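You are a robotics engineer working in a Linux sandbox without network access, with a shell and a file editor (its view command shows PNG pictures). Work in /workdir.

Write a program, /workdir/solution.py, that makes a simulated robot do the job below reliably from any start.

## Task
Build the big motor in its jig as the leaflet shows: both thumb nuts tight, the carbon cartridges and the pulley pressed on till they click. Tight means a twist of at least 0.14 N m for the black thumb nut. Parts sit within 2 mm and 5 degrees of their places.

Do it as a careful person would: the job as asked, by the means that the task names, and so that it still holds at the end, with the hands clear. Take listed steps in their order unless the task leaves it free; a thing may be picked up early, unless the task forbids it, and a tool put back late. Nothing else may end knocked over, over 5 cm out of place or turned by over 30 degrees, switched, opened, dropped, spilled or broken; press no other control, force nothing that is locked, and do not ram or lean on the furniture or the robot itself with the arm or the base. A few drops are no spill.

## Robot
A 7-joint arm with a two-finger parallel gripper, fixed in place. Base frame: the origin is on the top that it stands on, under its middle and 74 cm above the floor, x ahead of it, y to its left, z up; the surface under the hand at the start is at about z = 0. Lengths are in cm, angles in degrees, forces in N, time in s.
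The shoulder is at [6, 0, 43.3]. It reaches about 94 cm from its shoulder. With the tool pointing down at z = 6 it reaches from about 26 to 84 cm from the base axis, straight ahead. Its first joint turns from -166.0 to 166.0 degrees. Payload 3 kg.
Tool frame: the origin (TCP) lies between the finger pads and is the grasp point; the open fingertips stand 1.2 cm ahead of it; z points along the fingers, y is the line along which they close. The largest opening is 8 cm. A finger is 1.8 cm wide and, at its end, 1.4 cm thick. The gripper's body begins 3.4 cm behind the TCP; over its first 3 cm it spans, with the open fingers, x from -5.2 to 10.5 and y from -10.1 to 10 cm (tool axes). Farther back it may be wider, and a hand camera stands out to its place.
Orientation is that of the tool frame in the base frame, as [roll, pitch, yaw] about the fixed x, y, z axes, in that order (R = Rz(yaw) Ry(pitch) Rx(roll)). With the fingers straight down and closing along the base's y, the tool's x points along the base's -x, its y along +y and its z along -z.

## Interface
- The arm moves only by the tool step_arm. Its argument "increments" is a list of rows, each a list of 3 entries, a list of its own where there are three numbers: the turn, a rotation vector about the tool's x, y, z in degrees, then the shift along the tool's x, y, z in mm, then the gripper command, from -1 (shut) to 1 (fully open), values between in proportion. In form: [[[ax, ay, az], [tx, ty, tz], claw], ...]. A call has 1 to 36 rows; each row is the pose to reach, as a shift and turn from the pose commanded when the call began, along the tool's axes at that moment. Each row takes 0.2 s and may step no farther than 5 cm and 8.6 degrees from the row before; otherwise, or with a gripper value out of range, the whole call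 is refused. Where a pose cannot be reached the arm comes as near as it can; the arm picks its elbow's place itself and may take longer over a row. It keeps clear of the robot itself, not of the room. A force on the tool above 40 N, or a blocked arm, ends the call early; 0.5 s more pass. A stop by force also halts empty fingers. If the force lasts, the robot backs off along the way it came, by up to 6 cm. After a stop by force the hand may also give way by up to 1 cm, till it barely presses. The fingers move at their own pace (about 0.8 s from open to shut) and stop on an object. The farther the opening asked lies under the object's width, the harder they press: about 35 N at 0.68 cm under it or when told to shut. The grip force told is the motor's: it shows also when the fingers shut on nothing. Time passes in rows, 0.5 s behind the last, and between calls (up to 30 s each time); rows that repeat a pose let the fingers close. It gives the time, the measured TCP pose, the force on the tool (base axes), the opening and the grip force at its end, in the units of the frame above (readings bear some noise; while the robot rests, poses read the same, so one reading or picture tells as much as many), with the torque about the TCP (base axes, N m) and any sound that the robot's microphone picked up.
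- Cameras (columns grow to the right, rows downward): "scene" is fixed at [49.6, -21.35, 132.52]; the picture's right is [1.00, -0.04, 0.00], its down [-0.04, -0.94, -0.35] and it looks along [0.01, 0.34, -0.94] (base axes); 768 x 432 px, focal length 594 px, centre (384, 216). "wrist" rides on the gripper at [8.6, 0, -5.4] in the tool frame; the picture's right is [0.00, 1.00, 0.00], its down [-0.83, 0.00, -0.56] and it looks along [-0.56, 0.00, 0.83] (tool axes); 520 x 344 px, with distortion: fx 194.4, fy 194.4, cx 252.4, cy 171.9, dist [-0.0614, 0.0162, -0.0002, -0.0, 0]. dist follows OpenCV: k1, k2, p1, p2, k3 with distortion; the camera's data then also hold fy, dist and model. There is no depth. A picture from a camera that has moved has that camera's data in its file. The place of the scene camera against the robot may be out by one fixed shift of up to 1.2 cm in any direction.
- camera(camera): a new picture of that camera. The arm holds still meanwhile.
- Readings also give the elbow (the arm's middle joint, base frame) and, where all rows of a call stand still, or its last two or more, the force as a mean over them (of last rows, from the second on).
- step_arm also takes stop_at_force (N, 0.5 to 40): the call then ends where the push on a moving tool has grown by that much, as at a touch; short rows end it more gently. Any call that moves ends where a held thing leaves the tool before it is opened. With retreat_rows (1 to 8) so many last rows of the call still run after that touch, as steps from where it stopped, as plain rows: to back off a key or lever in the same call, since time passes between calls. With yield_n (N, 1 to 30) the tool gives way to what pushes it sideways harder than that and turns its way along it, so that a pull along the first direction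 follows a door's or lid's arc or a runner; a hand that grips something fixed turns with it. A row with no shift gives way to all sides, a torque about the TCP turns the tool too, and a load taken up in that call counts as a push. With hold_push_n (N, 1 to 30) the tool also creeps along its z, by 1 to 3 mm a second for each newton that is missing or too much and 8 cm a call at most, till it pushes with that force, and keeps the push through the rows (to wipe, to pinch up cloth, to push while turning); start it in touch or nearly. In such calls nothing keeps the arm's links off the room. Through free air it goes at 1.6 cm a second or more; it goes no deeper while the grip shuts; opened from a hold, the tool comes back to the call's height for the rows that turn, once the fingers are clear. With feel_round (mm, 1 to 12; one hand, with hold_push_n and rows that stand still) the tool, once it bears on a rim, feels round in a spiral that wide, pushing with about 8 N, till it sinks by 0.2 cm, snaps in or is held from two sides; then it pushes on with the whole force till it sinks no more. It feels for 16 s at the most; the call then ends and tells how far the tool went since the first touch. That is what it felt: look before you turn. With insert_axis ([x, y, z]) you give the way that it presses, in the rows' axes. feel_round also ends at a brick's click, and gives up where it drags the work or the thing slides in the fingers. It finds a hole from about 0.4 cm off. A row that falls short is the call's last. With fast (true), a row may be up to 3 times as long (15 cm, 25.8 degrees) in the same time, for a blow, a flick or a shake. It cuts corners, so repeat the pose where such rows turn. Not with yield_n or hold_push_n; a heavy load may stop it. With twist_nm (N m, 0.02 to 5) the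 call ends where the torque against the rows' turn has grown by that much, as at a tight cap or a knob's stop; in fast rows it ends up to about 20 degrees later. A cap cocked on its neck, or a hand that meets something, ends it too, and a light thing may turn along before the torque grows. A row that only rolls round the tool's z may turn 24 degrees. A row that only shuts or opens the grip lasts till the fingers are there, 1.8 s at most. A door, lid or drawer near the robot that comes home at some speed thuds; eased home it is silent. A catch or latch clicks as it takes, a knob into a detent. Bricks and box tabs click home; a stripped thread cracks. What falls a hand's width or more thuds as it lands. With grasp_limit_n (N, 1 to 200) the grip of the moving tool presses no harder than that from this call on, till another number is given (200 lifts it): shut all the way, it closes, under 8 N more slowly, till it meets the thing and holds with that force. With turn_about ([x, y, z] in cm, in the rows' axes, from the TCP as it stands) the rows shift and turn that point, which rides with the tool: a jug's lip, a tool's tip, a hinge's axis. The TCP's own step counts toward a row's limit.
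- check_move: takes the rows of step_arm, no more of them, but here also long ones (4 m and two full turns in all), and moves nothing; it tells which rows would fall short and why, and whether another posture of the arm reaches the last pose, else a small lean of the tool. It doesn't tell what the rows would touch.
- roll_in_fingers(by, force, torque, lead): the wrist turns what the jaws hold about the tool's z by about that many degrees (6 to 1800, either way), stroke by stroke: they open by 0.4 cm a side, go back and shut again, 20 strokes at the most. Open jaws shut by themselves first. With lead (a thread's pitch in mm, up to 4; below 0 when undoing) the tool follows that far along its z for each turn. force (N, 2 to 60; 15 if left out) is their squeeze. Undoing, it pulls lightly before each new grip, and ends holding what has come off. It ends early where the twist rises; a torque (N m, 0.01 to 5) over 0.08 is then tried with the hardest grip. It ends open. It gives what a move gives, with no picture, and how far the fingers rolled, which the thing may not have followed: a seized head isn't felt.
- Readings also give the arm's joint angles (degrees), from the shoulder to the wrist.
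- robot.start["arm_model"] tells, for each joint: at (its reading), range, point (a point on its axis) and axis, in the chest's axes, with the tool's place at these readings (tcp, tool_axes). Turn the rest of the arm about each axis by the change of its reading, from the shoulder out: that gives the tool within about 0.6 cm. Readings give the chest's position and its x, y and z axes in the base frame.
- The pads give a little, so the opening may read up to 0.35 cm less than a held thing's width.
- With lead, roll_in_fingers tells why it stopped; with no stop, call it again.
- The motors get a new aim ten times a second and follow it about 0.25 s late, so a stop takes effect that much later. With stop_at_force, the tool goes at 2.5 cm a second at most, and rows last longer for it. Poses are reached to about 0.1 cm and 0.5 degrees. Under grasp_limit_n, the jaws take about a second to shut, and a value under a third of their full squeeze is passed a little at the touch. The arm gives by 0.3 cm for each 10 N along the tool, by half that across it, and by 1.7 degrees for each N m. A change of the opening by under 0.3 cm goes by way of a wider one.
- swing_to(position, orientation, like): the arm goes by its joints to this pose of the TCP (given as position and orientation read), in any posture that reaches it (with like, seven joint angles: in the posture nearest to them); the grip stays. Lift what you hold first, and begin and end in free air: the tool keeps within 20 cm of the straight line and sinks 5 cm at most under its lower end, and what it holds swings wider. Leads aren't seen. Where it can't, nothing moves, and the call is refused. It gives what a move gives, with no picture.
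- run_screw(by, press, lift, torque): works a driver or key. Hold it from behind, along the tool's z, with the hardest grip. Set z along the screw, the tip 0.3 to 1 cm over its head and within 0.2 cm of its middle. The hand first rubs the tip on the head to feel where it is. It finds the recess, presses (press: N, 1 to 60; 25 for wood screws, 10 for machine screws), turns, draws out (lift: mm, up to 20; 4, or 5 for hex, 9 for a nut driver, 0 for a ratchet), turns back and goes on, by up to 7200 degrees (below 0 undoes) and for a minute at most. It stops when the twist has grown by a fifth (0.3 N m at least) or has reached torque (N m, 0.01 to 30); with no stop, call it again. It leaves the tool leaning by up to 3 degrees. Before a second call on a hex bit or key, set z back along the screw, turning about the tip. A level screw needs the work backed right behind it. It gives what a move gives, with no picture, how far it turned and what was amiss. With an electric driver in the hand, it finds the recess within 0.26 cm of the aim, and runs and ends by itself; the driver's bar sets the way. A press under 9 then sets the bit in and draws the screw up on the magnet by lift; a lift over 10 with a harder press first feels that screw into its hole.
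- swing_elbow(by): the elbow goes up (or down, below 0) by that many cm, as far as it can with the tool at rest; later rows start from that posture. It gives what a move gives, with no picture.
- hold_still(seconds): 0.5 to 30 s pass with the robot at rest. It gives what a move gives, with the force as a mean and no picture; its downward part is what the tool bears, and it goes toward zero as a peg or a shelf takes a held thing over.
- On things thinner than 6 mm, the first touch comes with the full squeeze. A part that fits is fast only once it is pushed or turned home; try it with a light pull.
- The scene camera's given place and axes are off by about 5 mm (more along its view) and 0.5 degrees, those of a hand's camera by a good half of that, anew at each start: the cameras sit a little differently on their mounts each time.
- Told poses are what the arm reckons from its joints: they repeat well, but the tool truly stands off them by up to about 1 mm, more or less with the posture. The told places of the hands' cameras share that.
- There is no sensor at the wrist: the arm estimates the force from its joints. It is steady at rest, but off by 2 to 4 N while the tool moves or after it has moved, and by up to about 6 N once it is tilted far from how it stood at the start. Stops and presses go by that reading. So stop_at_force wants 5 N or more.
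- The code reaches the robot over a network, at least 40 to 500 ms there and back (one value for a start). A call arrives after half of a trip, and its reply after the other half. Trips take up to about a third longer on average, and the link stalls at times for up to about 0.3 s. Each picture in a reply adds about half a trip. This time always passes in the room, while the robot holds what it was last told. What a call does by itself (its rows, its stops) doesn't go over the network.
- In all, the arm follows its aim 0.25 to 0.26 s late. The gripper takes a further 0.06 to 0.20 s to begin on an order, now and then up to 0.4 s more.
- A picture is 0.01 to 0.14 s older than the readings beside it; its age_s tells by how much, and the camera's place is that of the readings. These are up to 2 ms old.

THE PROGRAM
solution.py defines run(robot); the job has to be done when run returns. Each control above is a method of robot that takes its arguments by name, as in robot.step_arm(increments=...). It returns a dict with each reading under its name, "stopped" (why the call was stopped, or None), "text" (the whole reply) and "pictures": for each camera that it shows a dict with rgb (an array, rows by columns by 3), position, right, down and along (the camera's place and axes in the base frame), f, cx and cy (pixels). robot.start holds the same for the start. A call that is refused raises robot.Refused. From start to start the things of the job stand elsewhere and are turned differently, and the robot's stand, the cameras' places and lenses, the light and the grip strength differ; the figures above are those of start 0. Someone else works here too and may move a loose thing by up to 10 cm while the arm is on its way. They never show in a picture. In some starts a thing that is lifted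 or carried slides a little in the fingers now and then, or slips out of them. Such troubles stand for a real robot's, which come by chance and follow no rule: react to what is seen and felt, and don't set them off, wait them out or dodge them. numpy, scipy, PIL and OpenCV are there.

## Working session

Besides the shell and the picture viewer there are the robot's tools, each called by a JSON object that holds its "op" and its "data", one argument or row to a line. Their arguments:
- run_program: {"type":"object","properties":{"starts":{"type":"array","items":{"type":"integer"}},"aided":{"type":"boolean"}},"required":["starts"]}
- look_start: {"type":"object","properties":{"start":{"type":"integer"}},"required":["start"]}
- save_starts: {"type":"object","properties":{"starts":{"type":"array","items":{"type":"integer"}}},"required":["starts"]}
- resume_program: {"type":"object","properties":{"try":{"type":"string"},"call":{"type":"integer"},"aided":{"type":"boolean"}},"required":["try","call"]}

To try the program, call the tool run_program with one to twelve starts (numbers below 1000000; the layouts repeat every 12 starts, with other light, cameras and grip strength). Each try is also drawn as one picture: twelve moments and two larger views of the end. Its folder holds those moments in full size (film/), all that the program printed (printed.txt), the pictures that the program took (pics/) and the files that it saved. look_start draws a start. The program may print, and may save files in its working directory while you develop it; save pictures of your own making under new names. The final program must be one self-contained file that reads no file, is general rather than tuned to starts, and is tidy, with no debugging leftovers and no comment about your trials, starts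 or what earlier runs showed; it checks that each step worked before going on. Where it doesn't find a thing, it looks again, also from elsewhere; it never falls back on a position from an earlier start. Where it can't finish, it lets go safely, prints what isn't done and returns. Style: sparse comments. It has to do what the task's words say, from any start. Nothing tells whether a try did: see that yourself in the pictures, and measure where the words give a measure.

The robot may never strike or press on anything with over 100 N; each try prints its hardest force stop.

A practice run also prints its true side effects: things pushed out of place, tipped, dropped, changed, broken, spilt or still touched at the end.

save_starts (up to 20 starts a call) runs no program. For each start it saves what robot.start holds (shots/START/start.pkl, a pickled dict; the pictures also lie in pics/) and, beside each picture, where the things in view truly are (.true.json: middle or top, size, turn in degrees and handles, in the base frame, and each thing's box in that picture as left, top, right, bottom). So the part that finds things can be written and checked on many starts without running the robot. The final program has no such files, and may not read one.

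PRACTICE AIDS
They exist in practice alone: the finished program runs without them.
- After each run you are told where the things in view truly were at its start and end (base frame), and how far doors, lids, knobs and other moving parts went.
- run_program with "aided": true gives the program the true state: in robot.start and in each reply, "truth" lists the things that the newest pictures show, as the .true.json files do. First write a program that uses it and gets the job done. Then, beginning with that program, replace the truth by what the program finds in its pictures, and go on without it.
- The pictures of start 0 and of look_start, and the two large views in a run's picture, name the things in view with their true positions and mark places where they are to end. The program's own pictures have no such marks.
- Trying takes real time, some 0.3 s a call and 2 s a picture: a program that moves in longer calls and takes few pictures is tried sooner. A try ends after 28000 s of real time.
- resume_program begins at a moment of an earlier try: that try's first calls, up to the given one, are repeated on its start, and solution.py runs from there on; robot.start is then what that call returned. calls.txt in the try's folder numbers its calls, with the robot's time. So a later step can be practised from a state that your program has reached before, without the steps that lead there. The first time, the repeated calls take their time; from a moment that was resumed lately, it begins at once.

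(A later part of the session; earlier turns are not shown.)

View /workdir/pics/m0.png

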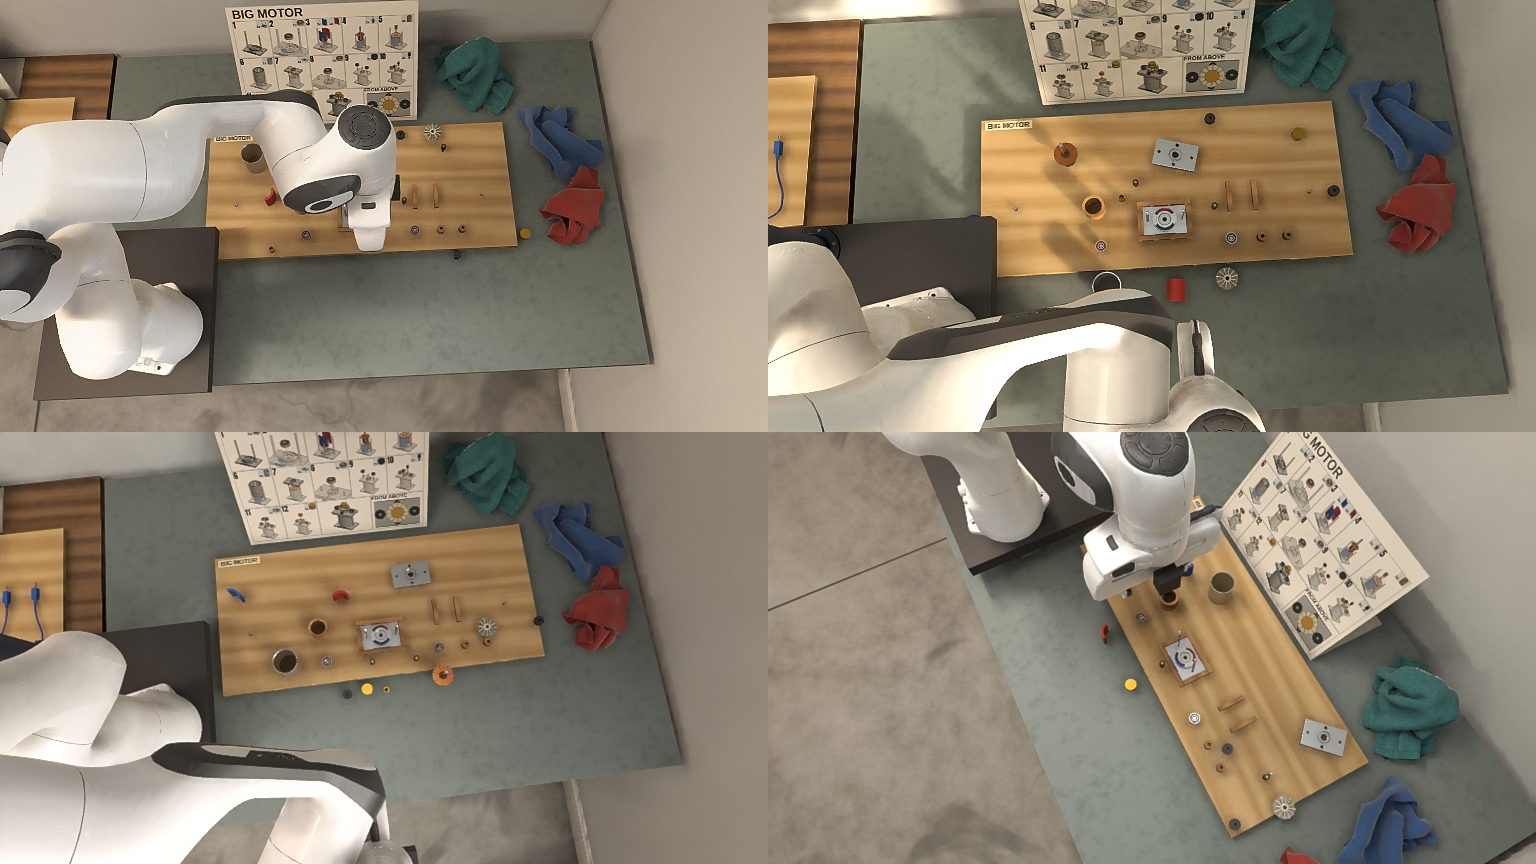

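View /workdir/pics/m1.png

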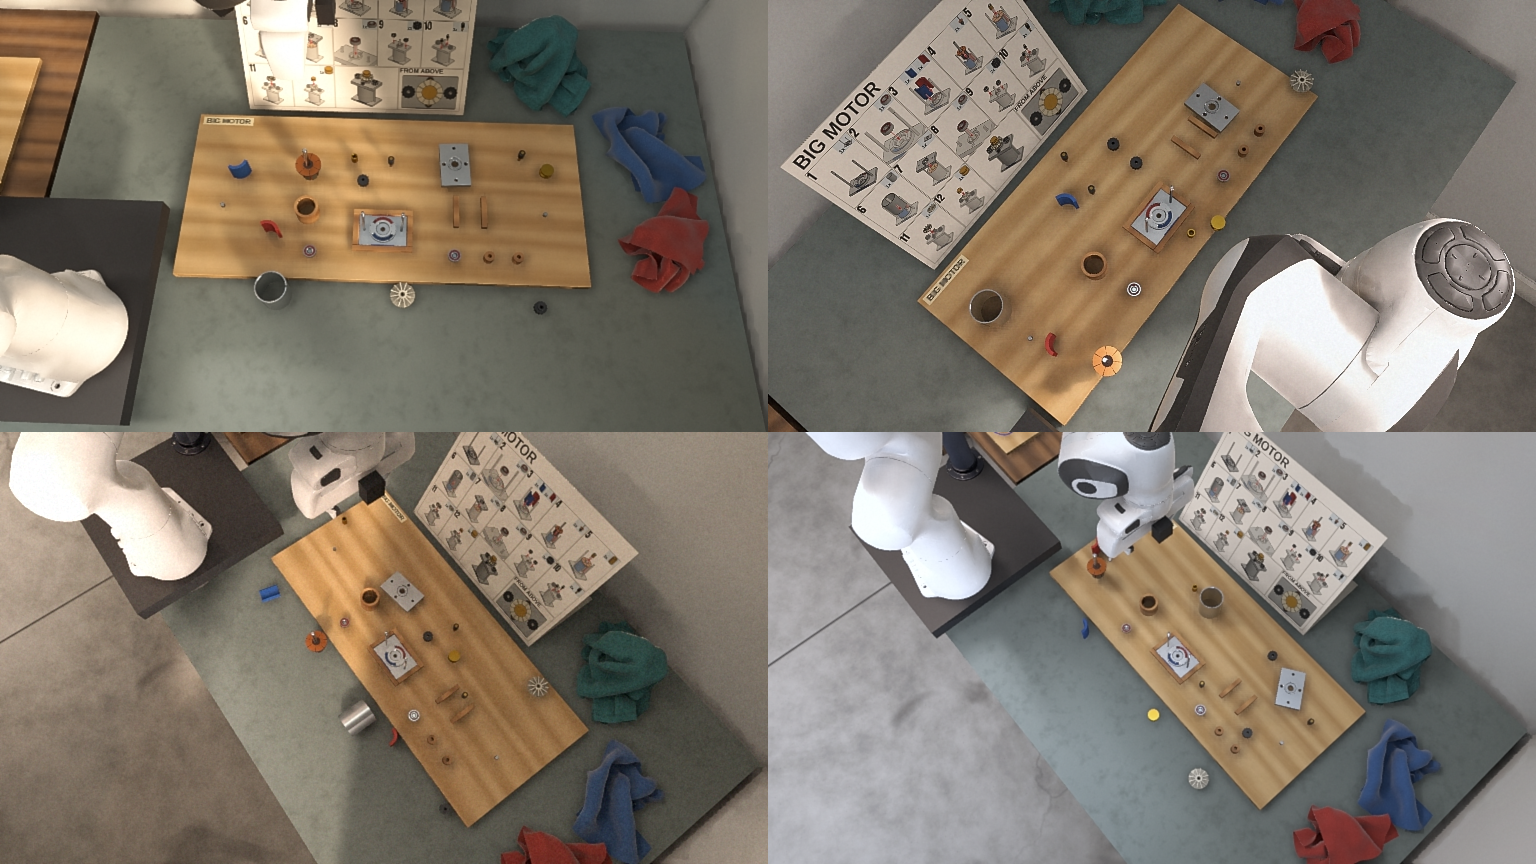

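View /workdir/pics/m2.png

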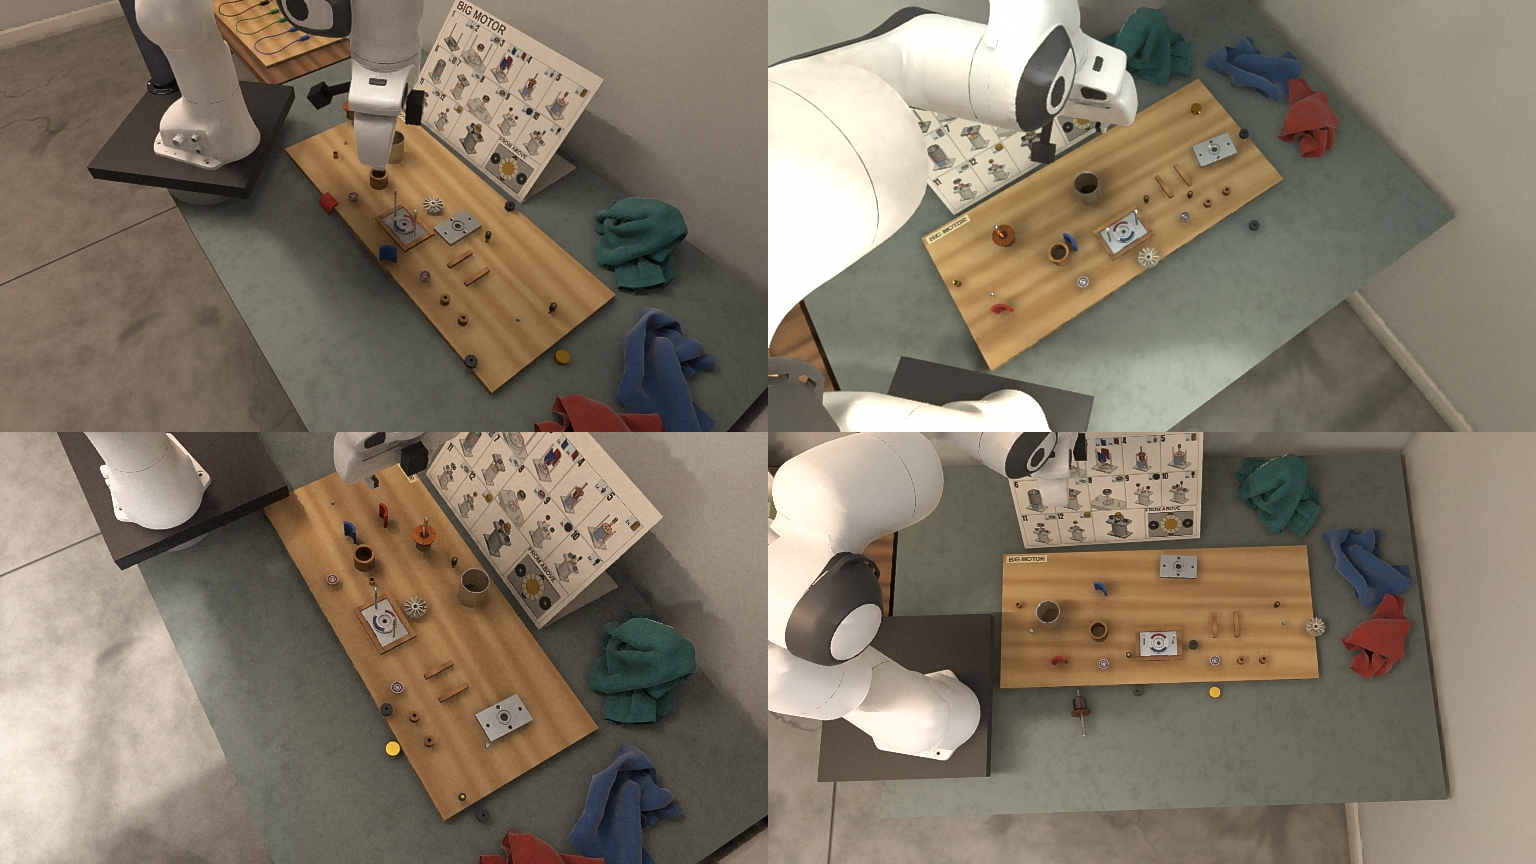

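{"op": "look_start", "data": {
  "start": 4
}}

```text
t: 0.0
position: [38.99, 37.81, 31.82]
orientation: [-180.0, 0.0, -180.0]
wrist_force: [0.0, 0.0, 0.0]
ft_torque: [0.0, 0.0, 0.0]
grip_width: 8.01
gripper_force: 0.0
joint angles: [48.8, 1.3, 0.1, 135.2, 0.0, 43.5, 49.0]
elbow: [11.89, 6.8, 74.71]
chest position: [0.01, 0.0, 43.29]
chest axes: [[1.0, -0.0004, 0.0], [0.0004, 1.0, 0.0], [0.0, 0.0, 1.0]]
pictures: runs/002_start4/pics/000_scene.png, runs/002_start4/pics/000_wrist.png
```

```bash
cd /workdir; python3 -c "
import json,pickle
for s in range(12):
    a=json.load(open(f'shots/{s}/pics/000_scene.true.json'))['things']
    b=json.load(open(f'shots/{s}/pics/000_wrist.true.json'))['things']
    print(s,len(a),len(b),[ (t['name'],t['centre'],t['yaw'],t['tilt']) for t in b if t['name'] not in [u['name'] for u in a]])
"
python3 -c "
import cv2,pickle,numpy as np
for s in (5,8):
  im=pickle.load(open(f'/workdir/shots/{s}/start.pkl','rb'))['pictures']['scene']['rgb']
  c=im[0:280,0:330] if s==5 else im[0:220,400:620]
  cv2.imwrite(f'/workdir/pics/l{s}.png',cv2.resize(c,None,fx=4,fy=4,interpolation=cv2.INTER_CUBIC)[:,:,::-1])
"
```

```text
0 16 16 []
1 14 14 []
2 14 14 []
3 14 14 []
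4 16 16 []
5 15 15 []
6 16 16 []
7 16 16 []
8 16 16 []
9 16 16 []
10 16 16 []
11 16 16 []
```

View /workdir/pics/l5.png

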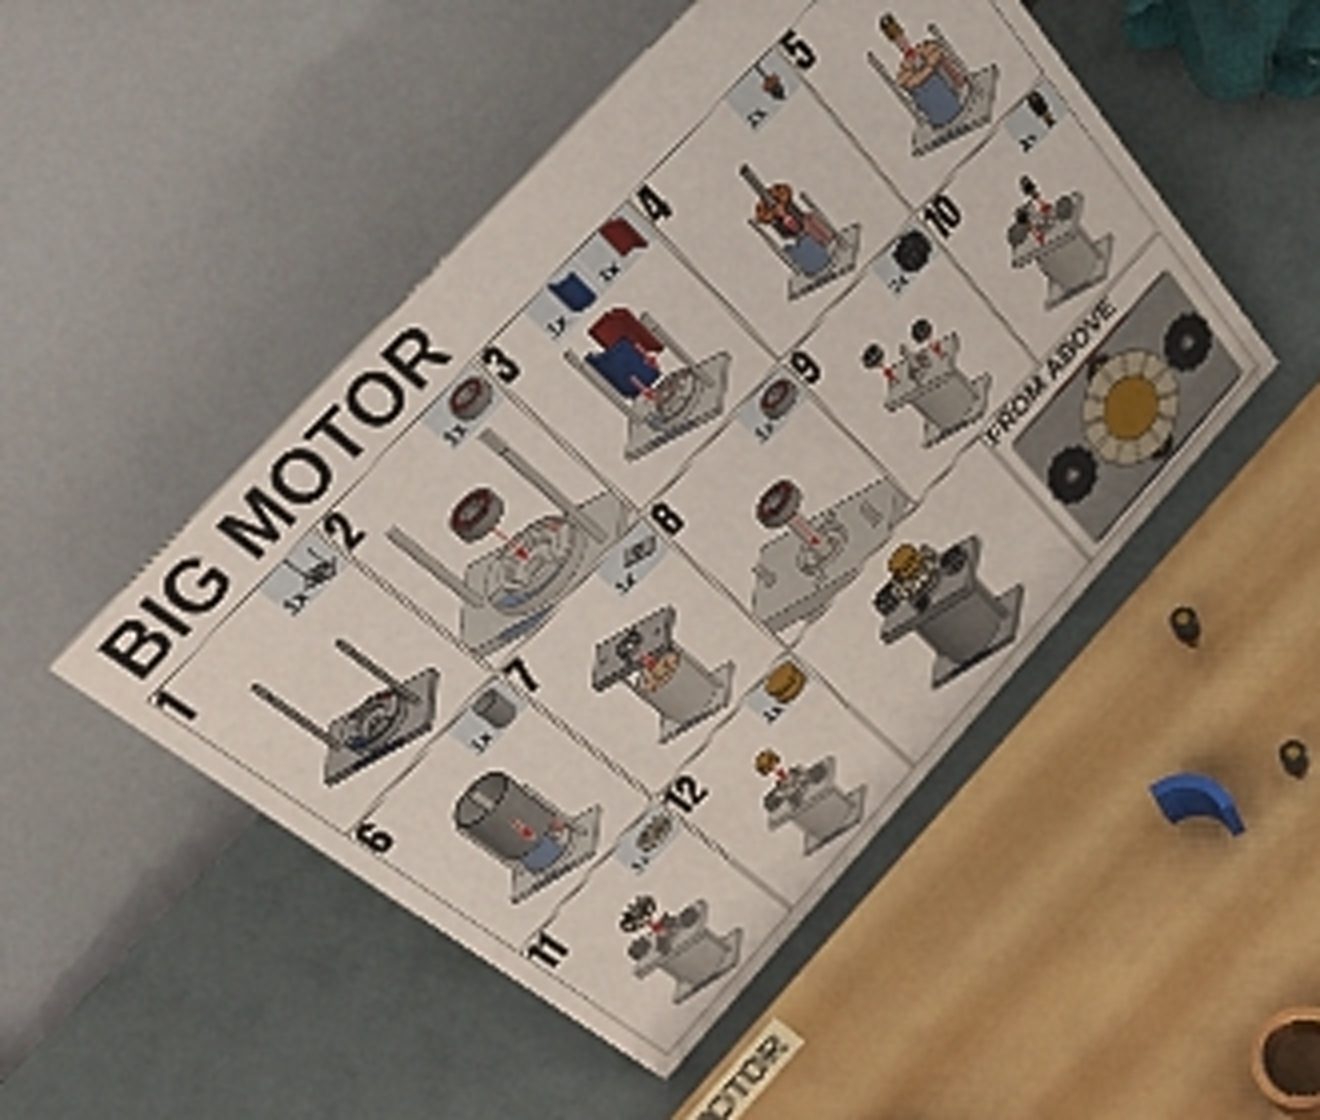

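View /workdir/runs/002_start4/pics/000_scene.png

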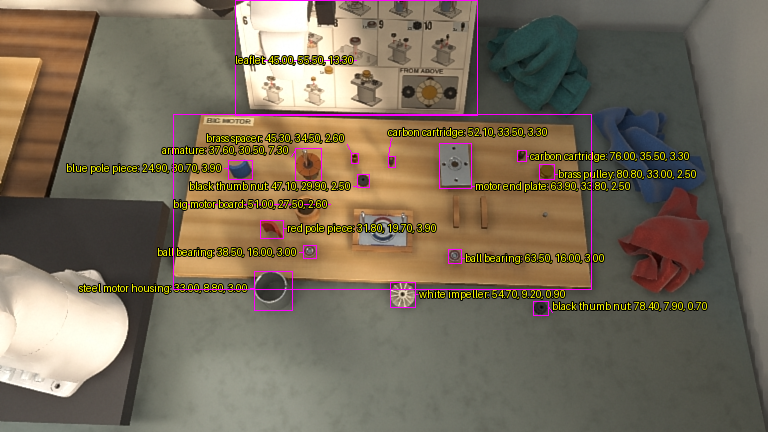

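{"op": "save_starts", "data": {
  "starts": [12,13,14,15,16,17,18,19,20,21,22,23,24,25,26,27,28,29,30,31]
}}

```text
shots/12: start.pkl, pics/000_scene.true.json, pics/000_wrist.true.json
shots/13: start.pkl, pics/000_scene.true.json, pics/000_wrist.true.json
shots/14: start.pkl, pics/000_scene.true.json, pics/000_wrist.true.json
shots/15: start.pkl, pics/000_scene.true.json, pics/000_wrist.true.json
shots/16: start.pkl, pics/000_scene.true.json, pics/000_wrist.true.json
shots/17: start.pkl, pics/000_scene.true.json, pics/000_wrist.true.json
shots/18: start.pkl, pics/000_scene.true.json, pics/000_wrist.true.json
shots/19: start.pkl, pics/000_scene.true.json, pics/000_wrist.true.json
shots/20: start.pkl, pics/000_scene.true.json, pics/000_wrist.true.json
shots/21: start.pkl, pics/000_scene.true.json, pics/000_wrist.true.json
shots/22: start.pkl, pics/000_scene.true.json, pics/000_wrist.true.json
shots/23: start.pkl, pics/000_scene.true.json, pics/000_wrist.true.json
shots/24: start.pkl, pics/000_scene.true.json, pics/000_wrist.true.json
shots/25: start.pkl, pics/000_scene.true.json, pics/000_wrist.true.json
shots/26: start.pkl, pics/000_scene.true.json, pics/000_wrist.true.json
shots/27: start.pkl, pics/000_scene.true.json, pics/000_wrist.true.json
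shots/28: start.pkl, pics/000_scene.true.json, pics/000_wrist.true.json
shots/29: start.pkl, pics/000_scene.true.json, pics/000_wrist.true.json
shots/30: start.pkl, pics/000_scene.true.json, pics/000_wrist.true.json
shots/31: start.pkl, pics/000_scene.true.json, pics/000_wrist.true.json
```

```bash
cd /workdir; python3 -c "
import json,pickle
for s in range(12):
  print('-----')
  for k in (s,s+12,s+24):
    if k>31: continue
    a=json.load(open(f'shots/{k}/pics/000_scene.true.json'))['things']
    d=pickle.load(open(f'shots/{k}/start.pkl','rb'))
    print(k,d['position'],d['pictures']['scene']['position'],d['pictures']['scene']['f'],d['pictures']['wrist']['f'],d['pictures']['wrist']['cx'],d['pictures']['wrist']['cy'],d['pictures']['wrist']['dist'])
    print('    ',[ (t['name'][:9],t['centre'],t['yaw'],t['tilt']) for t in a if t['name'] in ('red pole piece','blue pole piece','armature','motor end bell','leaflet','steel motor housing')])
"

```

```text
-----
0 [48.56, 16.09, 35.36] [ 49.6  -21.35 132.52] 593.5 194.4 252.4 171.9 [-0.0614  0.0162 -0.0002 -0.      0.    ]
     [('red pole ', [25.6, 30.2, 3.9], -120.0, 0), ('blue pole', [48.7, 18.0, 3.9], -173.0, 0), ('armature', [42.2, 44.2, 7.3], -89.0, 0), ('steel mot', [21.6, 40.0, 4.8], 43.0, 0), ('motor end', [46.0, 25.5, 6.2], 0.0, 0)]
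12 [49.54, 0.38, 31.22] [ 77.84   7.61 100.04] 462.0 194.4 252.4 171.9 [-0.0614  0.0162 -0.0002 -0.      0.    ]
     [('red pole ', [25.6, 30.2, 3.9], -120.0, 0), ('blue pole', [48.7, 18.0, 3.9], -174.0, 0), ('armature', [42.2, 44.2, 7.3], -89.0, 0), ('steel mot', [21.6, 40.0, 4.8], 43.0, 0), ('motor end', [46.0, 25.5, 6.2], 0.0, 0)]
24 [51.06, 22.92, 27.62] [ 54.48 -10.81 135.91] 593.5 194.4 252.4 171.9 [-0.0614  0.0162 -0.0002 -0.      0.    ]
     [('red pole ', [25.6, 30.2, 3.9], -120.0, 0), ('blue pole', [48.7, 18.0, 3.9], -174.0, 0), ('armature', [42.2, 44.2, 7.3], -89.0, 0), ('steel mot', [21.6, 40.0, 4.8], 43.0, 0), ('motor end', [46.0, 25.5, 6.2], 0.0, 0)]
-----
1 [47.25, -9.13, 29.73] [ 43.37   0.99 101.89] 511.4 194.4 252.4 171.9 [-0.0614  0.0162 -0.0002 -0.      0.    ]
     [('red pole ', [47.3, 7.0, 0.6], -3.0, 90), ('armature', [27.9, 33.4, 7.3], -147.0, 0), ('steel mot', [34.5, 8.1, 3.0], 43.0, 0), ('motor end', [46.0, 20.5, 6.2], 0.0, 0)]
13 [35.63, 28.79, 36.44] [59.73 -8.59 98.13] 529.4 194.4 252.4 171.9 [-0.0614  0.0162 -0.0002 -0.      0.    ]
     [('red pole ', [47.3, 7.0, 0.6], -3.0, 90), ('armature', [27.9, 33.4, 7.3], -147.0, 0), ('steel mot', [34.5, 8.1, 3.0], 43.0, 0), ('motor end', [46.0, 20.5, 6.2], 0.0, 0), ('leaflet', [43.4, 56.4, 13.3], 0.0, 0)]
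25 [16.02, 42.01, 29.81] [ 46.91 -14.38  97.49] 474.3 194.4 252.4 171.9 [-0.0614  0.0162 -0.0002 -0.      0.    ]
     [('red pole ', [47.3, 7.0, 0.6], -3.0, 90), ('blue pole', [10.4, 22.3, 3.9], 165.0, 0), ('armature', [27.9, 33.4, 7.3], -147.0, 0), ('steel mot', [34.5, 8.1, 3.0], 43.0, 0), ('leaflet', [43.4, 56.4, 13.3], 0.0, 0)]
-----
2 [45.72, -23.84, 29.54] [ 48.    -7.37 103.83] 460.5 194.4 252.4 171.9 [-0.0614  0.0162 -0.0002 -0.      0.    ]
     [('red pole ', [43.2, 25.4, 3.9], -3.0, 0), ('blue pole', [20.2, 28.5, 3.9], 142.0, 0), ('armature', [63.0, 4.5, 5.5], 79.0, 0), ('steel mot', [30.2, 11.4, 4.8], -44.0, 0)]
14 [25.25, 33.16, 28.79] [ 33.7   -0.28 101.82] 593.5 194.4 252.4 171.9 [-0.0614  0.0162 -0.0002 -0.      0.    ]
     [('red pole ', [43.2, 25.4, 3.9], -3.0, 0), ('blue pole', [20.2, 28.5, 3.9], 142.0, 0), ('armature', [63.0, 4.5, 5.5], 79.0, 0), ('steel mot', [30.2, 11.4, 4.8], -44.0, 0), ('leaflet', [44.5, 51.0, 13.3], -1.0, 0)]
26 [33.49, 35.1, 27.11] [ 52.96 -16.34 100.61] 480.0 194.4 252.4 171.9 [-0.0614  0.0162 -0.0002 -0.      0.    ]
     [('red pole ', [43.2, 25.4, 3.9], -3.0, 0), ('blue pole', [20.2, 28.5, 3.9], 142.0, 0), ('armature', [63.0, 4.5, 5.5], 79.0, 0), ('steel mot', [30.2, 11.4, 4.8], -44.0, 0), ('leaflet', [44.5, 51.0, 13.3], -1.0, 0)]
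-----
3 [46.13, 15.05, 35.8] [ 77.73  -1.23 103.57] 489.6 194.4 252.4 171.9 [-0.0614  0.0162 -0.0002 -0.      0.    ]
     [('red pole ', [37.9, 7.4, 2.1], 147.0, 0), ('blue pole', [32.8, 30.1, 3.9], 62.0, 0), ('steel mot', [40.8, 34.7, 4.8], 82.0, 0), ('motor end', [51.0, 20.5, 6.2], 0.0, 0)]
15 [51.47, 16.92, 30.95] [ 79.42  -5.93 102.07] 493.6 194.4 252.4 171.9 [-0.0614  0.0162 -0.0002 -0.      0.    ]
     [('red pole ', [38.0, 7.4, 2.1], 147.0, 0), ('steel mot', [40.8, 34.7, 4.8], 82.0, 0), ('motor end', [51.0, 20.5, 6.2], 0.0, 0), ('leaflet', [42.3, 54.9, 13.3], 0.0, 0)]
27 [48.67, 0.01, 35.85] [ 81.16  -0.61 102.55] 491.3 194.4 252.4 171.9 [-0.0614  0.0162 -0.0002 -0.      0.    ]
     [('red pole ', [38.0, 7.4, 2.1], 147.0, 0), ('blue pole', [32.8, 30.1, 3.9], 62.0, 0), ('armature', [16.6, 31.0, 7.3], 44.0, 0), ('steel mot', [40.8, 34.7, 4.8], 82.0, 0), ('motor end', [51.0, 20.5, 6.2], 0.0, 0)]
-----
4 [38.99, 37.81, 31.82] [ 52.4  -13.28  94.66] 548.8 194.4 252.4 171.9 [-0.0614  0.0162 -0.0002 -0.      0.    ]
     [('red pole ', [31.8, 19.7, 3.9], -21.0, 0), ('blue pole', [24.9, 30.7, 3.9], 24.0, 0), ('armature', [37.6, 30.5, 7.3], -155.0, 0), ('steel mot', [33.0, 8.8, 3.0], 174.0, 0), ('leaflet', [45.0, 55.5, 13.3], 0.0, 0)]
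16 [47.31, 10.5, 27.16] [101.28 -24.55  69.14] 505.3 194.4 252.4 171.9 [-0.0614  0.0162 -0.0002 -0.      0.    ]
     [('red pole ', [31.8, 19.7, 3.9], -21.0, 0), ('blue pole', [24.9, 30.7, 3.9], 24.0, 0), ('armature', [37.6, 30.5, 7.3], -155.0, 0), ('steel mot', [33.0, 8.8, 3.0], 174.0, 0), ('motor end', [51.0, 20.5, 6.2], 0.0, 0)]
28 [45.83, 16.04, 34.49] [70.28  2.35 97.45] 480.5 194.4 252.4 171.9 [-0.0614  0.0162 -0.0002 -0.      0.    ]
     [('red pole ', [31.8, 19.7, 3.9], -21.0, 0), ('armature', [37.6, 30.5, 7.3], -155.0, 0), ('steel mot', [33.0, 8.8, 3.0], 174.0, 0), ('motor end', [51.0, 20.5, 6.2], 0.0, 0)]
-----
5 [47.45, -2.54, 33.1] [ 29.25   8.84 100.74] 593.5 194.4 252.4 171.9 [-0.0614  0.0162 -0.0002 -0.      0.    ]
     [('red pole ', [23.4, 25.8, 3.9], 45.0, 0), ('blue pole', [43.4, 39.1, 3.9], 117.0, 0), ('armature', [27.0, 16.9, 7.3], 72.0, 0), ('steel mot', [21.9, 37.0, 4.8], 98.0, 0), ('motor end', [51.0, 25.5, 6.2], 0.0, 0)]
17 [55.49, -2.18, 26.15] [  7.71 -24.85  74.11] 593.5 194.4 252.4 171.9 [-0.0614  0.0162 -0.0002 -0.      0.    ]
     [('red pole ', [23.4, 25.8, 3.9], 45.0, 0), ('blue pole', [43.4, 39.1, 3.9], 117.0, 0), ('armature', [27.0, 16.9, 7.3], 72.0, 0), ('steel mot', [21.9, 37.0, 4.8], 98.0, 0), ('motor end', [51.0, 25.5, 6.2], 0.0, 0)]
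29 [43.28, -10.25, 27.75] [ 44.3   -4.82 102.85] 566.1 194.4 252.4 171.9 [-0.0614  0.0162 -0.0002 -0.      0.    ]
     [('red pole ', [23.4, 25.8, 3.9], 45.0, 0), ('blue pole', [43.4, 39.1, 3.9], 117.0, 0), ('armature', [27.0, 16.9, 7.3], 72.0, 0), ('steel mot', [21.9, 37.0, 4.8], 98.0, 0), ('motor end', [51.0, 25.5, 6.2], 0.0, 0)]
-----
6 [32.42, 30.87, 33.86] [ 72.36   7.54 100.29] 471.3 194.4 252.4 171.9 [-0.0614  0.0162 -0.0002 -0.      0.    ]
     [('red pole ', [64.6, 15.0, 2.1], -47.0, 0), ('blue pole', [22.1, 11.5, 0.6], -15.0, 90), ('armature', [39.3, 13.5, 5.5], -167.0, 0), ('steel mot', [56.9, 11.3, 2.6], 0.0, 90), ('motor end', [51.0, 25.5, 6.2], 0.0, 0)]
18 [13.69, 38.53, 30.26] [30.3  -8.98 98.17] 562.3 194.4 252.4 171.9 [-0.0614  0.0162 -0.0002 -0.      0.    ]
     [('red pole ', [64.6, 15.0, 2.1], -47.0, 0), ('blue pole', [22.1, 11.5, 0.6], -15.0, 90), ('armature', [39.3, 13.5, 5.5], -167.0, 0), ('steel mot', [56.9, 11.3, 2.6], 0.0, 90), ('leaflet', [45.0, 60.5, 13.3], 0.0, 0)]
30 [48.2, 5.44, 29.98] [99.73  3.91 86.15] 417.7 194.4 252.4 171.9 [-0.0614  0.0162 -0.0002 -0.      0.    ]
     [('red pole ', [64.6, 15.0, 2.1], -47.0, 0), ('blue pole', [22.1, 11.5, 0.6], -15.0, 90), ('armature', [39.3, 13.5, 5.5], -167.0, 0), ('steel mot', [56.9, 11.3, 2.6], 0.0, 90), ('motor end', [51.0, 25.5, 6.2], 0.0, 0)]
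-----
7 [35.48, 30.14, 30.42] [ 80.43  -7.02 127.88] 593.5 194.4 252.4 171.9 [-0.0614  0.0162 -0.0002 -0.      0.    ]
     [('red pole ', [18.1, 28.8, 3.9], -62.0, 0), ('blue pole', [32.2, 14.0, 2.1], 136.0, 0), ('armature', [23.8, 24.6, 7.3], 177.0, 0), ('steel mot', [46.7, 39.1, 4.8], 135.0, 0), ('motor end', [51.0, 25.5, 6.2], 0.0, 0)]
19 [37.68, 29.02, 27.69] [ 94.42 -19.61  72.48] 479.8 194.4 252.4 171.9 [-0.0614  0.0162 -0.0002 -0.      0.    ]
     [('red pole ', [18.1, 28.8, 3.9], -62.0, 0), ('blue pole', [32.2, 14.0, 2.1], 136.0, 0), ('armature', [23.8, 24.6, 7.3], 177.0, 0), ('steel mot', [46.7, 39.1, 4.8], 135.0, 0), ('motor end', [51.0, 25.5, 6.2], 0.0, 0)]
31 [37.8, 38.14, 28.0] [-11.56  11.5   73.28] 468.4 194.4 252.4 171.9 [-0.0614  0.0162 -0.0002 -0.      0.    ]
     [('red pole ', [18.1, 28.8, 3.9], -62.0, 0), ('blue pole', [32.2, 14.0, 2.1], 136.0, 0), ('armature', [23.8, 24.6, 7.3], 177.0, 0), ('steel mot', [46.7, 39.1, 4.8], 135.0, 0), ('leaflet', [44.2, 60.5, 13.3], 2.0, 0)]
-----
8 [44.29, -19.83, 33.45] [ 53.06 -74.22  82.52] 485.9 194.4 252.4 171.9 [-0.0614  0.0162 -0.0002 -0.      0.    ]
     [('red pole ', [29.5, -6.9, 1.5], -134.0, 90), ('blue pole', [45.0, -19.5, 3.9], 179.0, 0), ('armature', [29.5, 20.2, 7.3], -140.0, 0), ('steel mot', [41.3, 9.9, 4.8], -2.0, 0), ('motor end', [47.0, -11.0, 6.2], -45.0, 0)]
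20 [40.28, -27.08, 32.15] [ 32.28 -43.23 137.26] 559.2 194.4 252.4 171.9 [-0.0614  0.0162 -0.0002 -0.      0.    ]
     [('red pole ', [29.5, -6.9, 1.5], -134.0, 90), ('blue pole', [45.0, -19.5, 3.9], 179.0, 0), ('armature', [29.5, 20.2, 7.3], -140.0, 0), ('steel mot', [41.3, 9.9, 4.8], -2.0, 0), ('motor end', [47.0, -11.0, 6.2], -45.0, 0)]
-----
9 [52.02, -3.82, 36.17] [ 17.3  -23.15  97.42] 475.0 194.4 252.4 171.9 [-0.0614  0.0162 -0.0002 -0.      0.    ]
     [('red pole ', [26.7, 8.8, 3.9], -70.0, 0), ('blue pole', [42.6, -1.0, 3.9], 55.0, 0), ('armature', [40.3, 11.7, 7.3], 117.0, 0), ('steel mot', [54.3, -1.8, 4.8], 45.0, 0), ('motor end', [47.0, -11.0, 6.2], -45.0, 0)]
21 [47.15, 11.4, 28.24] [ 34.39 -42.85  96.92] 484.5 194.4 252.4 171.9 [-0.0614  0.0162 -0.0002 -0.      0.    ]
     [('red pole ', [26.7, 8.8, 3.9], -70.0, 0), ('blue pole', [42.6, -1.0, 3.9], 55.0, 0), ('armature', [40.3, 11.7, 7.3], 117.0, 0), ('steel mot', [54.3, -1.8, 4.8], 45.0, 0), ('leaflet', [66.2, 18.6, 13.3], -44.0, 0)]
-----
10 [34.17, 34.44, 27.8] [84.48  3.49 99.68] 565.2 194.4 252.4 171.9 [-0.0614  0.0162 -0.0002 -0.      0.    ]
     [('red pole ', [26.0, 36.7, 3.9], -11.0, 0), ('blue pole', [26.2, 29.0, 3.9], -167.0, 0), ('armature', [35.7, 39.9, 7.3], 95.0, 0), ('steel mot', [48.9, 42.9, 4.8], -63.0, 0), ('motor end', [46.0, 25.5, 6.2], 0.0, 0)]
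22 [49.66, 0.26, 30.14] [ 40.7    7.12 104.44] 568.4 194.4 252.4 171.9 [-0.0614  0.0162 -0.0002 -0.      0.    ]
     [('red pole ', [26.0, 36.7, 3.9], -11.0, 0), ('blue pole', [26.2, 29.0, 3.9], -167.0, 0), ('armature', [35.7, 39.9, 7.3], 95.0, 0), ('steel mot', [48.9, 42.9, 4.8], -63.0, 0), ('motor end', [46.0, 25.5, 6.2], 0.0, 0)]
-----
11 [33.68, 42.29, 34.26] [ 48.42 -14.12 135.07] 593.5 194.4 252.4 171.9 [-0.0614  0.0162 -0.0002 -0.      0.    ]
     [('red pole ', [28.6, 12.0, 3.9], 6.0, 0), ('blue pole', [38.3, 28.6, 3.9], 143.0, 0), ('armature', [33.2, 0.3, 2.2], 140.0, 77), ('steel mot', [26.7, 22.3, 4.8], -124.0, 0), ('leaflet', [40.6, 50.6, 13.3], 2.0, 0)]
23 [31.75, 33.67, 31.01] [ 62.79  -7.97 100.8 ] 455.9 194.4 252.4 171.9 [-0.0614  0.0162 -0.0002 -0.      0.    ]
     [('red pole ', [28.6, 12.0, 3.9], 6.0, 0), ('blue pole', [38.3, 28.6, 3.9], 143.0, 0), ('armature', [33.2, 0.3, 2.2], 140.0, 77), ('steel mot', [26.7, 22.3, 4.8], -124.0, 0), ('leaflet', [40.6, 50.6, 13.3], 2.0, 0)]
```

```bash
mkdir -p /workdir/dev; cd /workdir; cat > dev/base.py <<'EOF'
import numpy as np, cv2, pickle
from scipy.spatial.transform import Rotation as Rot

def rot(v):
    return Rot.from_rotvec(np.radians(v)).as_matrix()
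def rotvec(R):
    return np.degrees(Rot.from_matrix(R).as_rotvec())
def unit(v):
    v=np.asarray(v,float); return v/np.linalg.norm(v)
DOWN=np.diag([-1.,1.,-1.])
def down(yaw,pitch=0):
    return rot([0,0,yaw])@DOWN@rot([0,pitch,0])
CAM_P=np.array([8.6,0,-5.4]); CAM_A=unit([-0.5627,0,0.8267])

class Arm:
    def __init__(s,robot):
        s.r=robot; s.last=robot.start; s.read(robot.start)
        s.cp,s.cR=s.p.copy(),s.R.copy()
        s.claw=float(np.clip(robot.start['grip_width']/4-1,-1,1))
        if robot.start['gripper_force']>3: s.claw=-1
        s.shots=[]
    def read(s,o):
        s.last=o
        s.p=np.array(o['position'],float); s.R=Rot.from_euler('xyz',o['orientation'],degrees=True).as_matrix()
        s.f=np.array(o['wrist_force']); s.w=o['grip_width']; s.q=np.array(o['joint angles'])
        return o
    def rows(s,p,R,step,turn,claw):
        d=s.cR.T@(p-s.cp)*10; v=rotvec(s.cR.T@R)
        n=max(1,int(np.ceil(max(np.linalg.norm(d)/(10*step),np.linalg.norm(v)/turn)-1e-6)))
        return [[list(map(float,v*k/n)),list(map(float,d*k/n)),float(claw)] for k in range(1,n+1)]
    def move(s,p=None,R=None,step=4.,turn=8.,width=None,hold=0,**kw):
        p=s.cp if p is None else np.array(p,float); R=s.cR if R is None else R
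        if width is not None: s.claw=float(np.clip(width/4-1,-1,1))
        rows=s.rows(p,R,step,turn,s.claw)
        if len(rows)+hold>36:
            s.move((p+s.cp)/2,s.cR@rot(rotvec(s.cR.T@R)/2),step,turn,**kw)
            if s.last['stopped']: return s.last
            return s.move(p,R,step,turn,hold=hold,**kw)
        rows+= [rows[-1]]*hold
        o=s.read(s.r.step_arm(increments=rows,**kw))
        if o['stopped']:
            s.cp,s.cR=s.p.copy(),s.R.copy(); print('STOP',o['stopped'])
        else: s.cp,s.cR=p.copy(),R.copy()
        return o
    def shot(s,cam='wrist',tag=''):
        o=s.r.camera(camera=cam)
        d=dict(o['pictures'][cam]); d.update(p=s.p.copy(),R=s.R.copy(),w=s.w,tag=tag,cam=cam,truth=o.get('truth'))
        s.shots.append(d); return d
    def look(s,target,dist,yaw,pitch=0,tag=''):
        R=down(yaw,pitch)
        s.move(np.array(target)-R@(CAM_P+dist*CAM_A),R)
        return s.shot(tag=tag)
    def save(s):
        pickle.dump(s.shots,open('shots.pkl','wb'))
EOF
cat > dev/e1.py <<'EOF'
def run(robot):
    import os,sys
    print(os.getcwd(),[a for a in dir(robot) if not a.startswith('_')])
    a=Arm(robot)
    o=a.move(a.p+[0,0,1]); print(o.keys(),o['text'],o['pictures'].keys())
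    o=robot.camera(camera='wrist'); print(o.keys(),o['text']); print(o.get('truth'))
    a.move([50,10,30],down(0))
    a.move([50,10,30],down(90))
    a.shot('scene'); a.shot()
    a.move([45,35,30],down(90,-20)); a.shot()
    for x in (33,45,57):
        for z in (18,10):
            a.look([x,52+(z-13)*.6,z],17,90,0)
    a.move([51,20,30],down(90))
    for yaw,pitch in ((90,0),(90,34),(45,0),(0,0),(0,34),(-45,0)):
        a.look([51,20.5,3],22,yaw,pitch)
    print(a.last['text'])
    a.save()
EOF
cat dev/base.py dev/e1.py > solution.py
```

```text
(no output)
```

{"op": "run_program", "data": {
  "starts": [4],
  "aided": true
}}

```text
start 4: the program ran to its end; ended at 32 s after 33 calls; force stops 0; side effects: none; picture: runs/004_start4/film.png
truly, at the start (base frame, cm): red pole piece middle [31.8, 19.7, 3.9], turned -21.0 degrees; blue pole piece middle [24.9, 30.7, 3.9], turned 24.0 degrees; ball bearing middle [38.5, 16.0, 3.0], turned 0.0 degrees; ball bearing middle [63.5, 16.0, 3.0], turned 0.0 degrees; armature middle [37.6, 30.5, 7.3], turned -155.0 degrees; steel motor housing middle [33.0, 8.8, 3.0], turned 174.0 degrees; brass spacer middle [45.3, 34.5, 2.6], turned 123.0 degrees; motor end plate middle [63.9, 33.8, 2.5], turned -87.0 degrees; white impeller middle [54.7, 9.2, 0.9], turned -18.0 degrees; black thumb nut middle [47.1, 29.9, 2.5], turned -150.0 degrees; black thumb nut middle [78.4, 7.9, 0.7], turned -158.0 degrees; carbon cartridge middle [52.1, 33.5, 3.3], turned -130.0 degrees; carbon cartridge middle [76.0, 35.5, 3.3], turned 30.0 degrees; brass pulley middle [80.8, 33.0, 2.5], turned 18.0 degrees; leaflet middle [45.0, 55.5, 13.3], turned 0.0 degrees; big motor board middle [51.0, 27.5, 2.6], turned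 0.0 degrees
truly, at the end (base frame, cm): red pole piece middle [31.8, 19.7, 3.9], turned -21.0 degrees; blue pole piece middle [24.9, 30.7, 3.9], turned 24.0 degrees; ball bearing middle [38.5, 16.0, 3.0], turned 0.0 degrees; ball bearing middle [63.5, 16.0, 3.0], turned 0.0 degrees; armature middle [37.6, 30.5, 7.3], turned -155.0 degrees; steel motor housing middle [33.0, 8.8, 3.0], turned 174.0 degrees; brass spacer middle [45.3, 34.5, 2.6], turned 123.0 degrees; motor end plate middle [63.9, 33.8, 2.5], turned -87.0 degrees; white impeller middle [54.7, 9.2, 0.9], turned -18.0 degrees; black thumb nut middle [47.1, 29.9, 2.5], turned -150.0 degrees; black thumb nut middle [78.4, 7.9, 0.7], turned -158.0 degrees; carbon cartridge middle [52.1, 33.5, 3.3], turned -130.0 degrees; carbon cartridge middle [76.0, 35.5, 3.3], turned 30.0 degrees; brass pulley middle [80.8, 33.0, 2.5], turned 18.0 degrees; motor end bell middle [51.0, 20.5, 6.2], turned 0.0 degrees; big motor board middle [51.0, 27.5, 2.6], turned 0.0 degrees
[31.8, 19.7, 3.9], 'size': [3.7, 1.3, 4.2], 'yaw': -21.0, 'tilt': 0, 'foot_top_z': [1.8, 6.0]}, {'name': 'blue pole piece', 'centre': [24.9, 30.7, 3.9], 'size': [3.7, 1.3, 4.2], 'yaw': 24.0, 'tilt': 0, 'foot_top_z': [1.8, 6.0]}, {'name': 'ball bearing', 'centre': [38.5, 16.0, 3.0], 'size': [2.3, 2.1, 0.7], 'yaw': 0.0, 'tilt': 0, 'foot_top_z': [2.6, 3.3]}, {'name': 'ball bearing', 'centre': [63.5, 16.0, 3.0], 'size': [2.3, 2.1, 0.7], 'yaw': 0.0, 'tilt': 0, 'foot_top_z': [2.6, 3.3]}, {'name': 'armature', 'centre': [37.6, 30.5, 7.3], 'size': [4.5, 4.5, 10.9], 'yaw': -155.0, 'tilt': 0, 'foot_top_z': [1.8, 12.7]}, {'name': 'steel motor housing', 'centre': [33.0, 8.8, 3.0], 'size': [5.3, 5.3, 6.0], 'yaw': 174.0, 'tilt': 0, 'foot_top_z': [0.0, 6.0]}, {'name':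 'brass spacer', 'centre': [45.3, 34.5, 2.6], 'size': [1.3, 1.3, 1.6], 'yaw': 123.0, 'tilt': 0, 'foot_top_z': [1.8, 3.4]}, {'name': 'motor end plate', 'centre': [63.9, 33.8, 2.5], 'size': [8.6, 5.4, 1.4], 'yaw': -87.0, 'tilt': 0, 'foot_top_z': [1.8, 3.2]}, {'name': 'white impeller', 'centre': [54.7, 9.2, 0.9], 'size': [4.3, 4.3, 1.8], 'yaw': -18.0, 'tilt': 0, 'foot_top_z': [0.0, 1.8]}, {'name': 'black thumb nut', 'centre': [47.1, 29.9, 2.5], 'size': [2.1, 2.1, 1.4], 'yaw': -150.0, 'tilt': 0, 'foot_top_z': [1.8, 3.2]}, {'name': 'black thumb nut', 'centre': [78.4, 7.9, 0.7], 'size': [2.1, 2.1, 1.4], 'yaw': -158.0, 'tilt': 180, 'foot_top_z': [0.0, 1.4]}, {'name': 'carbon cartridge', 'centre': [52.1, 33.5, 3.3], 'size': [1.2, 1.2, 3.0], 'yaw': -130.0, 'tilt': 0, 'foot_top_z': [1.8, 4.8]}, {'name': 'carbon cartridge', 'centre': [76.0, 35.5, 3.3], 'size': [1.2, 1.2, 3.0], 'yaw': 30.0, 'tilt': 0, 'foot_top_z': [1.8, 4.8]}, {'name': 'brass pulley', 'centre': [80.8, 33.0, 2.5], 'size': [2.4, 2.4, 1.4], 'yaw': 18.0, 'tilt': 0, 'foot_top_z': [1.8, 3.2]}, {'name': 'leaflet', 'centre': [45.0, 55.5, 13.3], 'size': [42.0, 19.3, 26.5], 'yaw': 0.0, 'tilt': 0, 'foot_top_z': [0.0, 26.5]}, {'name': 'big motor board', 'centre': [51.0, 27.5, 2.6], 'size': [72.0, 32.0, 5.2], 'yaw': 0.0, 'tilt': 0, 'foot_top_z': [0.0, 5.2]}]
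t: 32.2
position: [48.32, 23.1, 15.91]
orientation: [179.8, -0.1, 134.8]
wrist_force: [0.0, 1.0, 0.2]
ft_torque: [-0.25, 0.12, -0.22]
grip_width: 8.01
gripper_force: 0.0
joint angles: [72.2, 27.4, -38.1, 137.5, 40.9, 25.8, 44.7]
elbow: [16.99, 17.82, 68.41]
joints allow a turn about the tool's z of: [90.0, -330.0]
chest position: [0.01, 0.0, 43.29]
chest axes: [[1.0, 0.0, 0.0], [0.0, 1.0, 0.0], [0.0, 0.0, 1.0]]
```

```bash
cd /workdir; ls -R runs/004_start4 | head -80; cut -c1-600 runs/004_start4/printed.txt | head -50; cat runs/004_start4/calls.txt | cut -c1-200
```

```text
runs/004_start4:
calls.txt
film
film.png
pics
printed.txt
shots.pkl
solution.py

runs/004_start4/film:
00_0s.png
01_6s.png
02_6s.png
03_6s.png
04_12s.png
05_12s.png
06_18s.png
07_18s.png
08_24s.png
09_30s.png
10_30s.png
11_32s.png

runs/004_start4/pics:
000_scene.json
000_scene.png
000_wrist.json
000_wrist.png
002_wrist.json
002_wrist.png
006_scene.json
006_scene.png
007_wrist.json
007_wrist.png
009_wrist.json
009_wrist.png
011_wrist.json
011_wrist.png
014_wrist.json
014_wrist.png
016_wrist.json
016_wrist.png
018_wrist.json
018_wrist.png
020_wrist.json
020_wrist.png
023_wrist.json
023_wrist.png
026_wrist.json
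026_wrist.png
029_wrist.json
029_wrist.png
031_wrist.json
031_wrist.png
033_wrist.json
033_wrist.png
036_wrist.json
036_wrist.png
038_wrist.json
038_wrist.png
/workdir/runs/004_start4 ['Refused', 'start']
dict_keys(['stopped', 'text', 't', 'position', 'orientation', 'wrist_force', 'ft_torque', 'grip_width', 'gripper_force', 'joint angles', 'elbow', "joints allow a turn about the tool's z of", 'chest position', 'chest axes', 'truth', 'pictures']) t: 0.8
position: [38.93, 37.82, 32.8]
orientation: [-180.0, 0.0, -180.0]
wrist_force: [0.9, 0.6, 0.3]
ft_torque: [-0.14, 0.07, -0.06]
grip_width: 8.01
gripper_force: 0.0
joint angles: [48.7, 0.3, 0.2, 134.8, 0.0, 44.9, 49.0]
elbow: [11.51, 6.31, 74.91]
joints allow a turn about the tool's z of: [70.0, -250.0]
chest position: [0.01, 0.0, 43.29]
chest axes: [[1.0, 0.0, 0.0], [0.0, 1.0, 0.0], [0.0, 0.0, 1.0]] dict_keys([])
dict_keys(['stopped', 'text', 'taken', 'truth', 'pictures']) taken
[{'name': 'red pole piece', 'centre': [31.8, 19.7, 3.9], 'size': [3.7, 1.3, 4.2], 'yaw': -21.0, 'tilt': 0, 'foot_top_z': [1.8, 6.0]}, {'name': 'blue pole piece', 'centre': [24.9, 30.7, 3.9], 'size': [3.7, 1.3, 4.2], 'yaw': 24.0, 'tilt': 0, 'foot_top_z': [1.8, 6.0]}, {'name': 'ball bearing', 'centre': [38.5, 16.0, 3.0], 'size': [2.3, 2.1, 0.7], 'yaw': 0.0, 'tilt': 0, 'foot_top_z': [2.6, 3.3]}, {'name': 'ball bearing', 'centre': [63.5, 16.0, 3.0], 'size': [2.3, 2.1, 0.7], 'yaw': 0.0, 'tilt': 0, 'foot_top_z': [2.6, 3.3]}, {'name': 'armature', 'centre': [37.6, 30.5, 7.3], 'size': [4.5, 4.5, 10.9],
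t: 32.2
position: [48.32, 23.1, 15.91]
orientation: [179.8, -0.1, 134.8]
wrist_force: [0.0, 1.0, 0.2]
ft_torque: [-0.25, 0.12, -0.22]
grip_width: 8.01
gripper_force: 0.0
joint angles: [72.2, 27.4, -38.1, 137.5, 40.9, 25.8, 44.7]
elbow: [16.99, 17.82, 68.41]
joints allow a turn about the tool's z of: [90.0, -330.0]
chest position: [0.01, 0.0, 43.29]
chest axes: [[1.0, 0.0, 0.0], [0.0, 1.0, 0.0], [0.0, 0.0, 1.0]]
1 0.8 s step_arm
2 0.9 s camera
3 3.2 s step_arm
4 6.2 s step_arm
5 6.3 s camera
6 6.5 s camera
7 8.6 s step_arm
8 8.7 s camera
9 10.6 s step_arm
10 10.7 s camera
11 12.1 s step_arm
12 12.2 s camera
13 13.7 s step_arm
14 13.8 s camera
15 15.1 s step_arm
16 15.2 s camera
17 16.7 s step_arm
18 16.8 s camera
19 18.1 s step_arm
20 18.2 s camera
21 20.6 s step_arm
22 22.0 s step_arm
23 22.1 s camera
24 23.9 s step_arm
25 24.1 s camera
26 26.2 s step_arm
27 26.4 s camera
28 28.2 s step_arm
29 28.3 s camera
30 30.0 s step_arm
31 30.1 s camera
32 32.2 s step_arm
33 32.3 s camera
```

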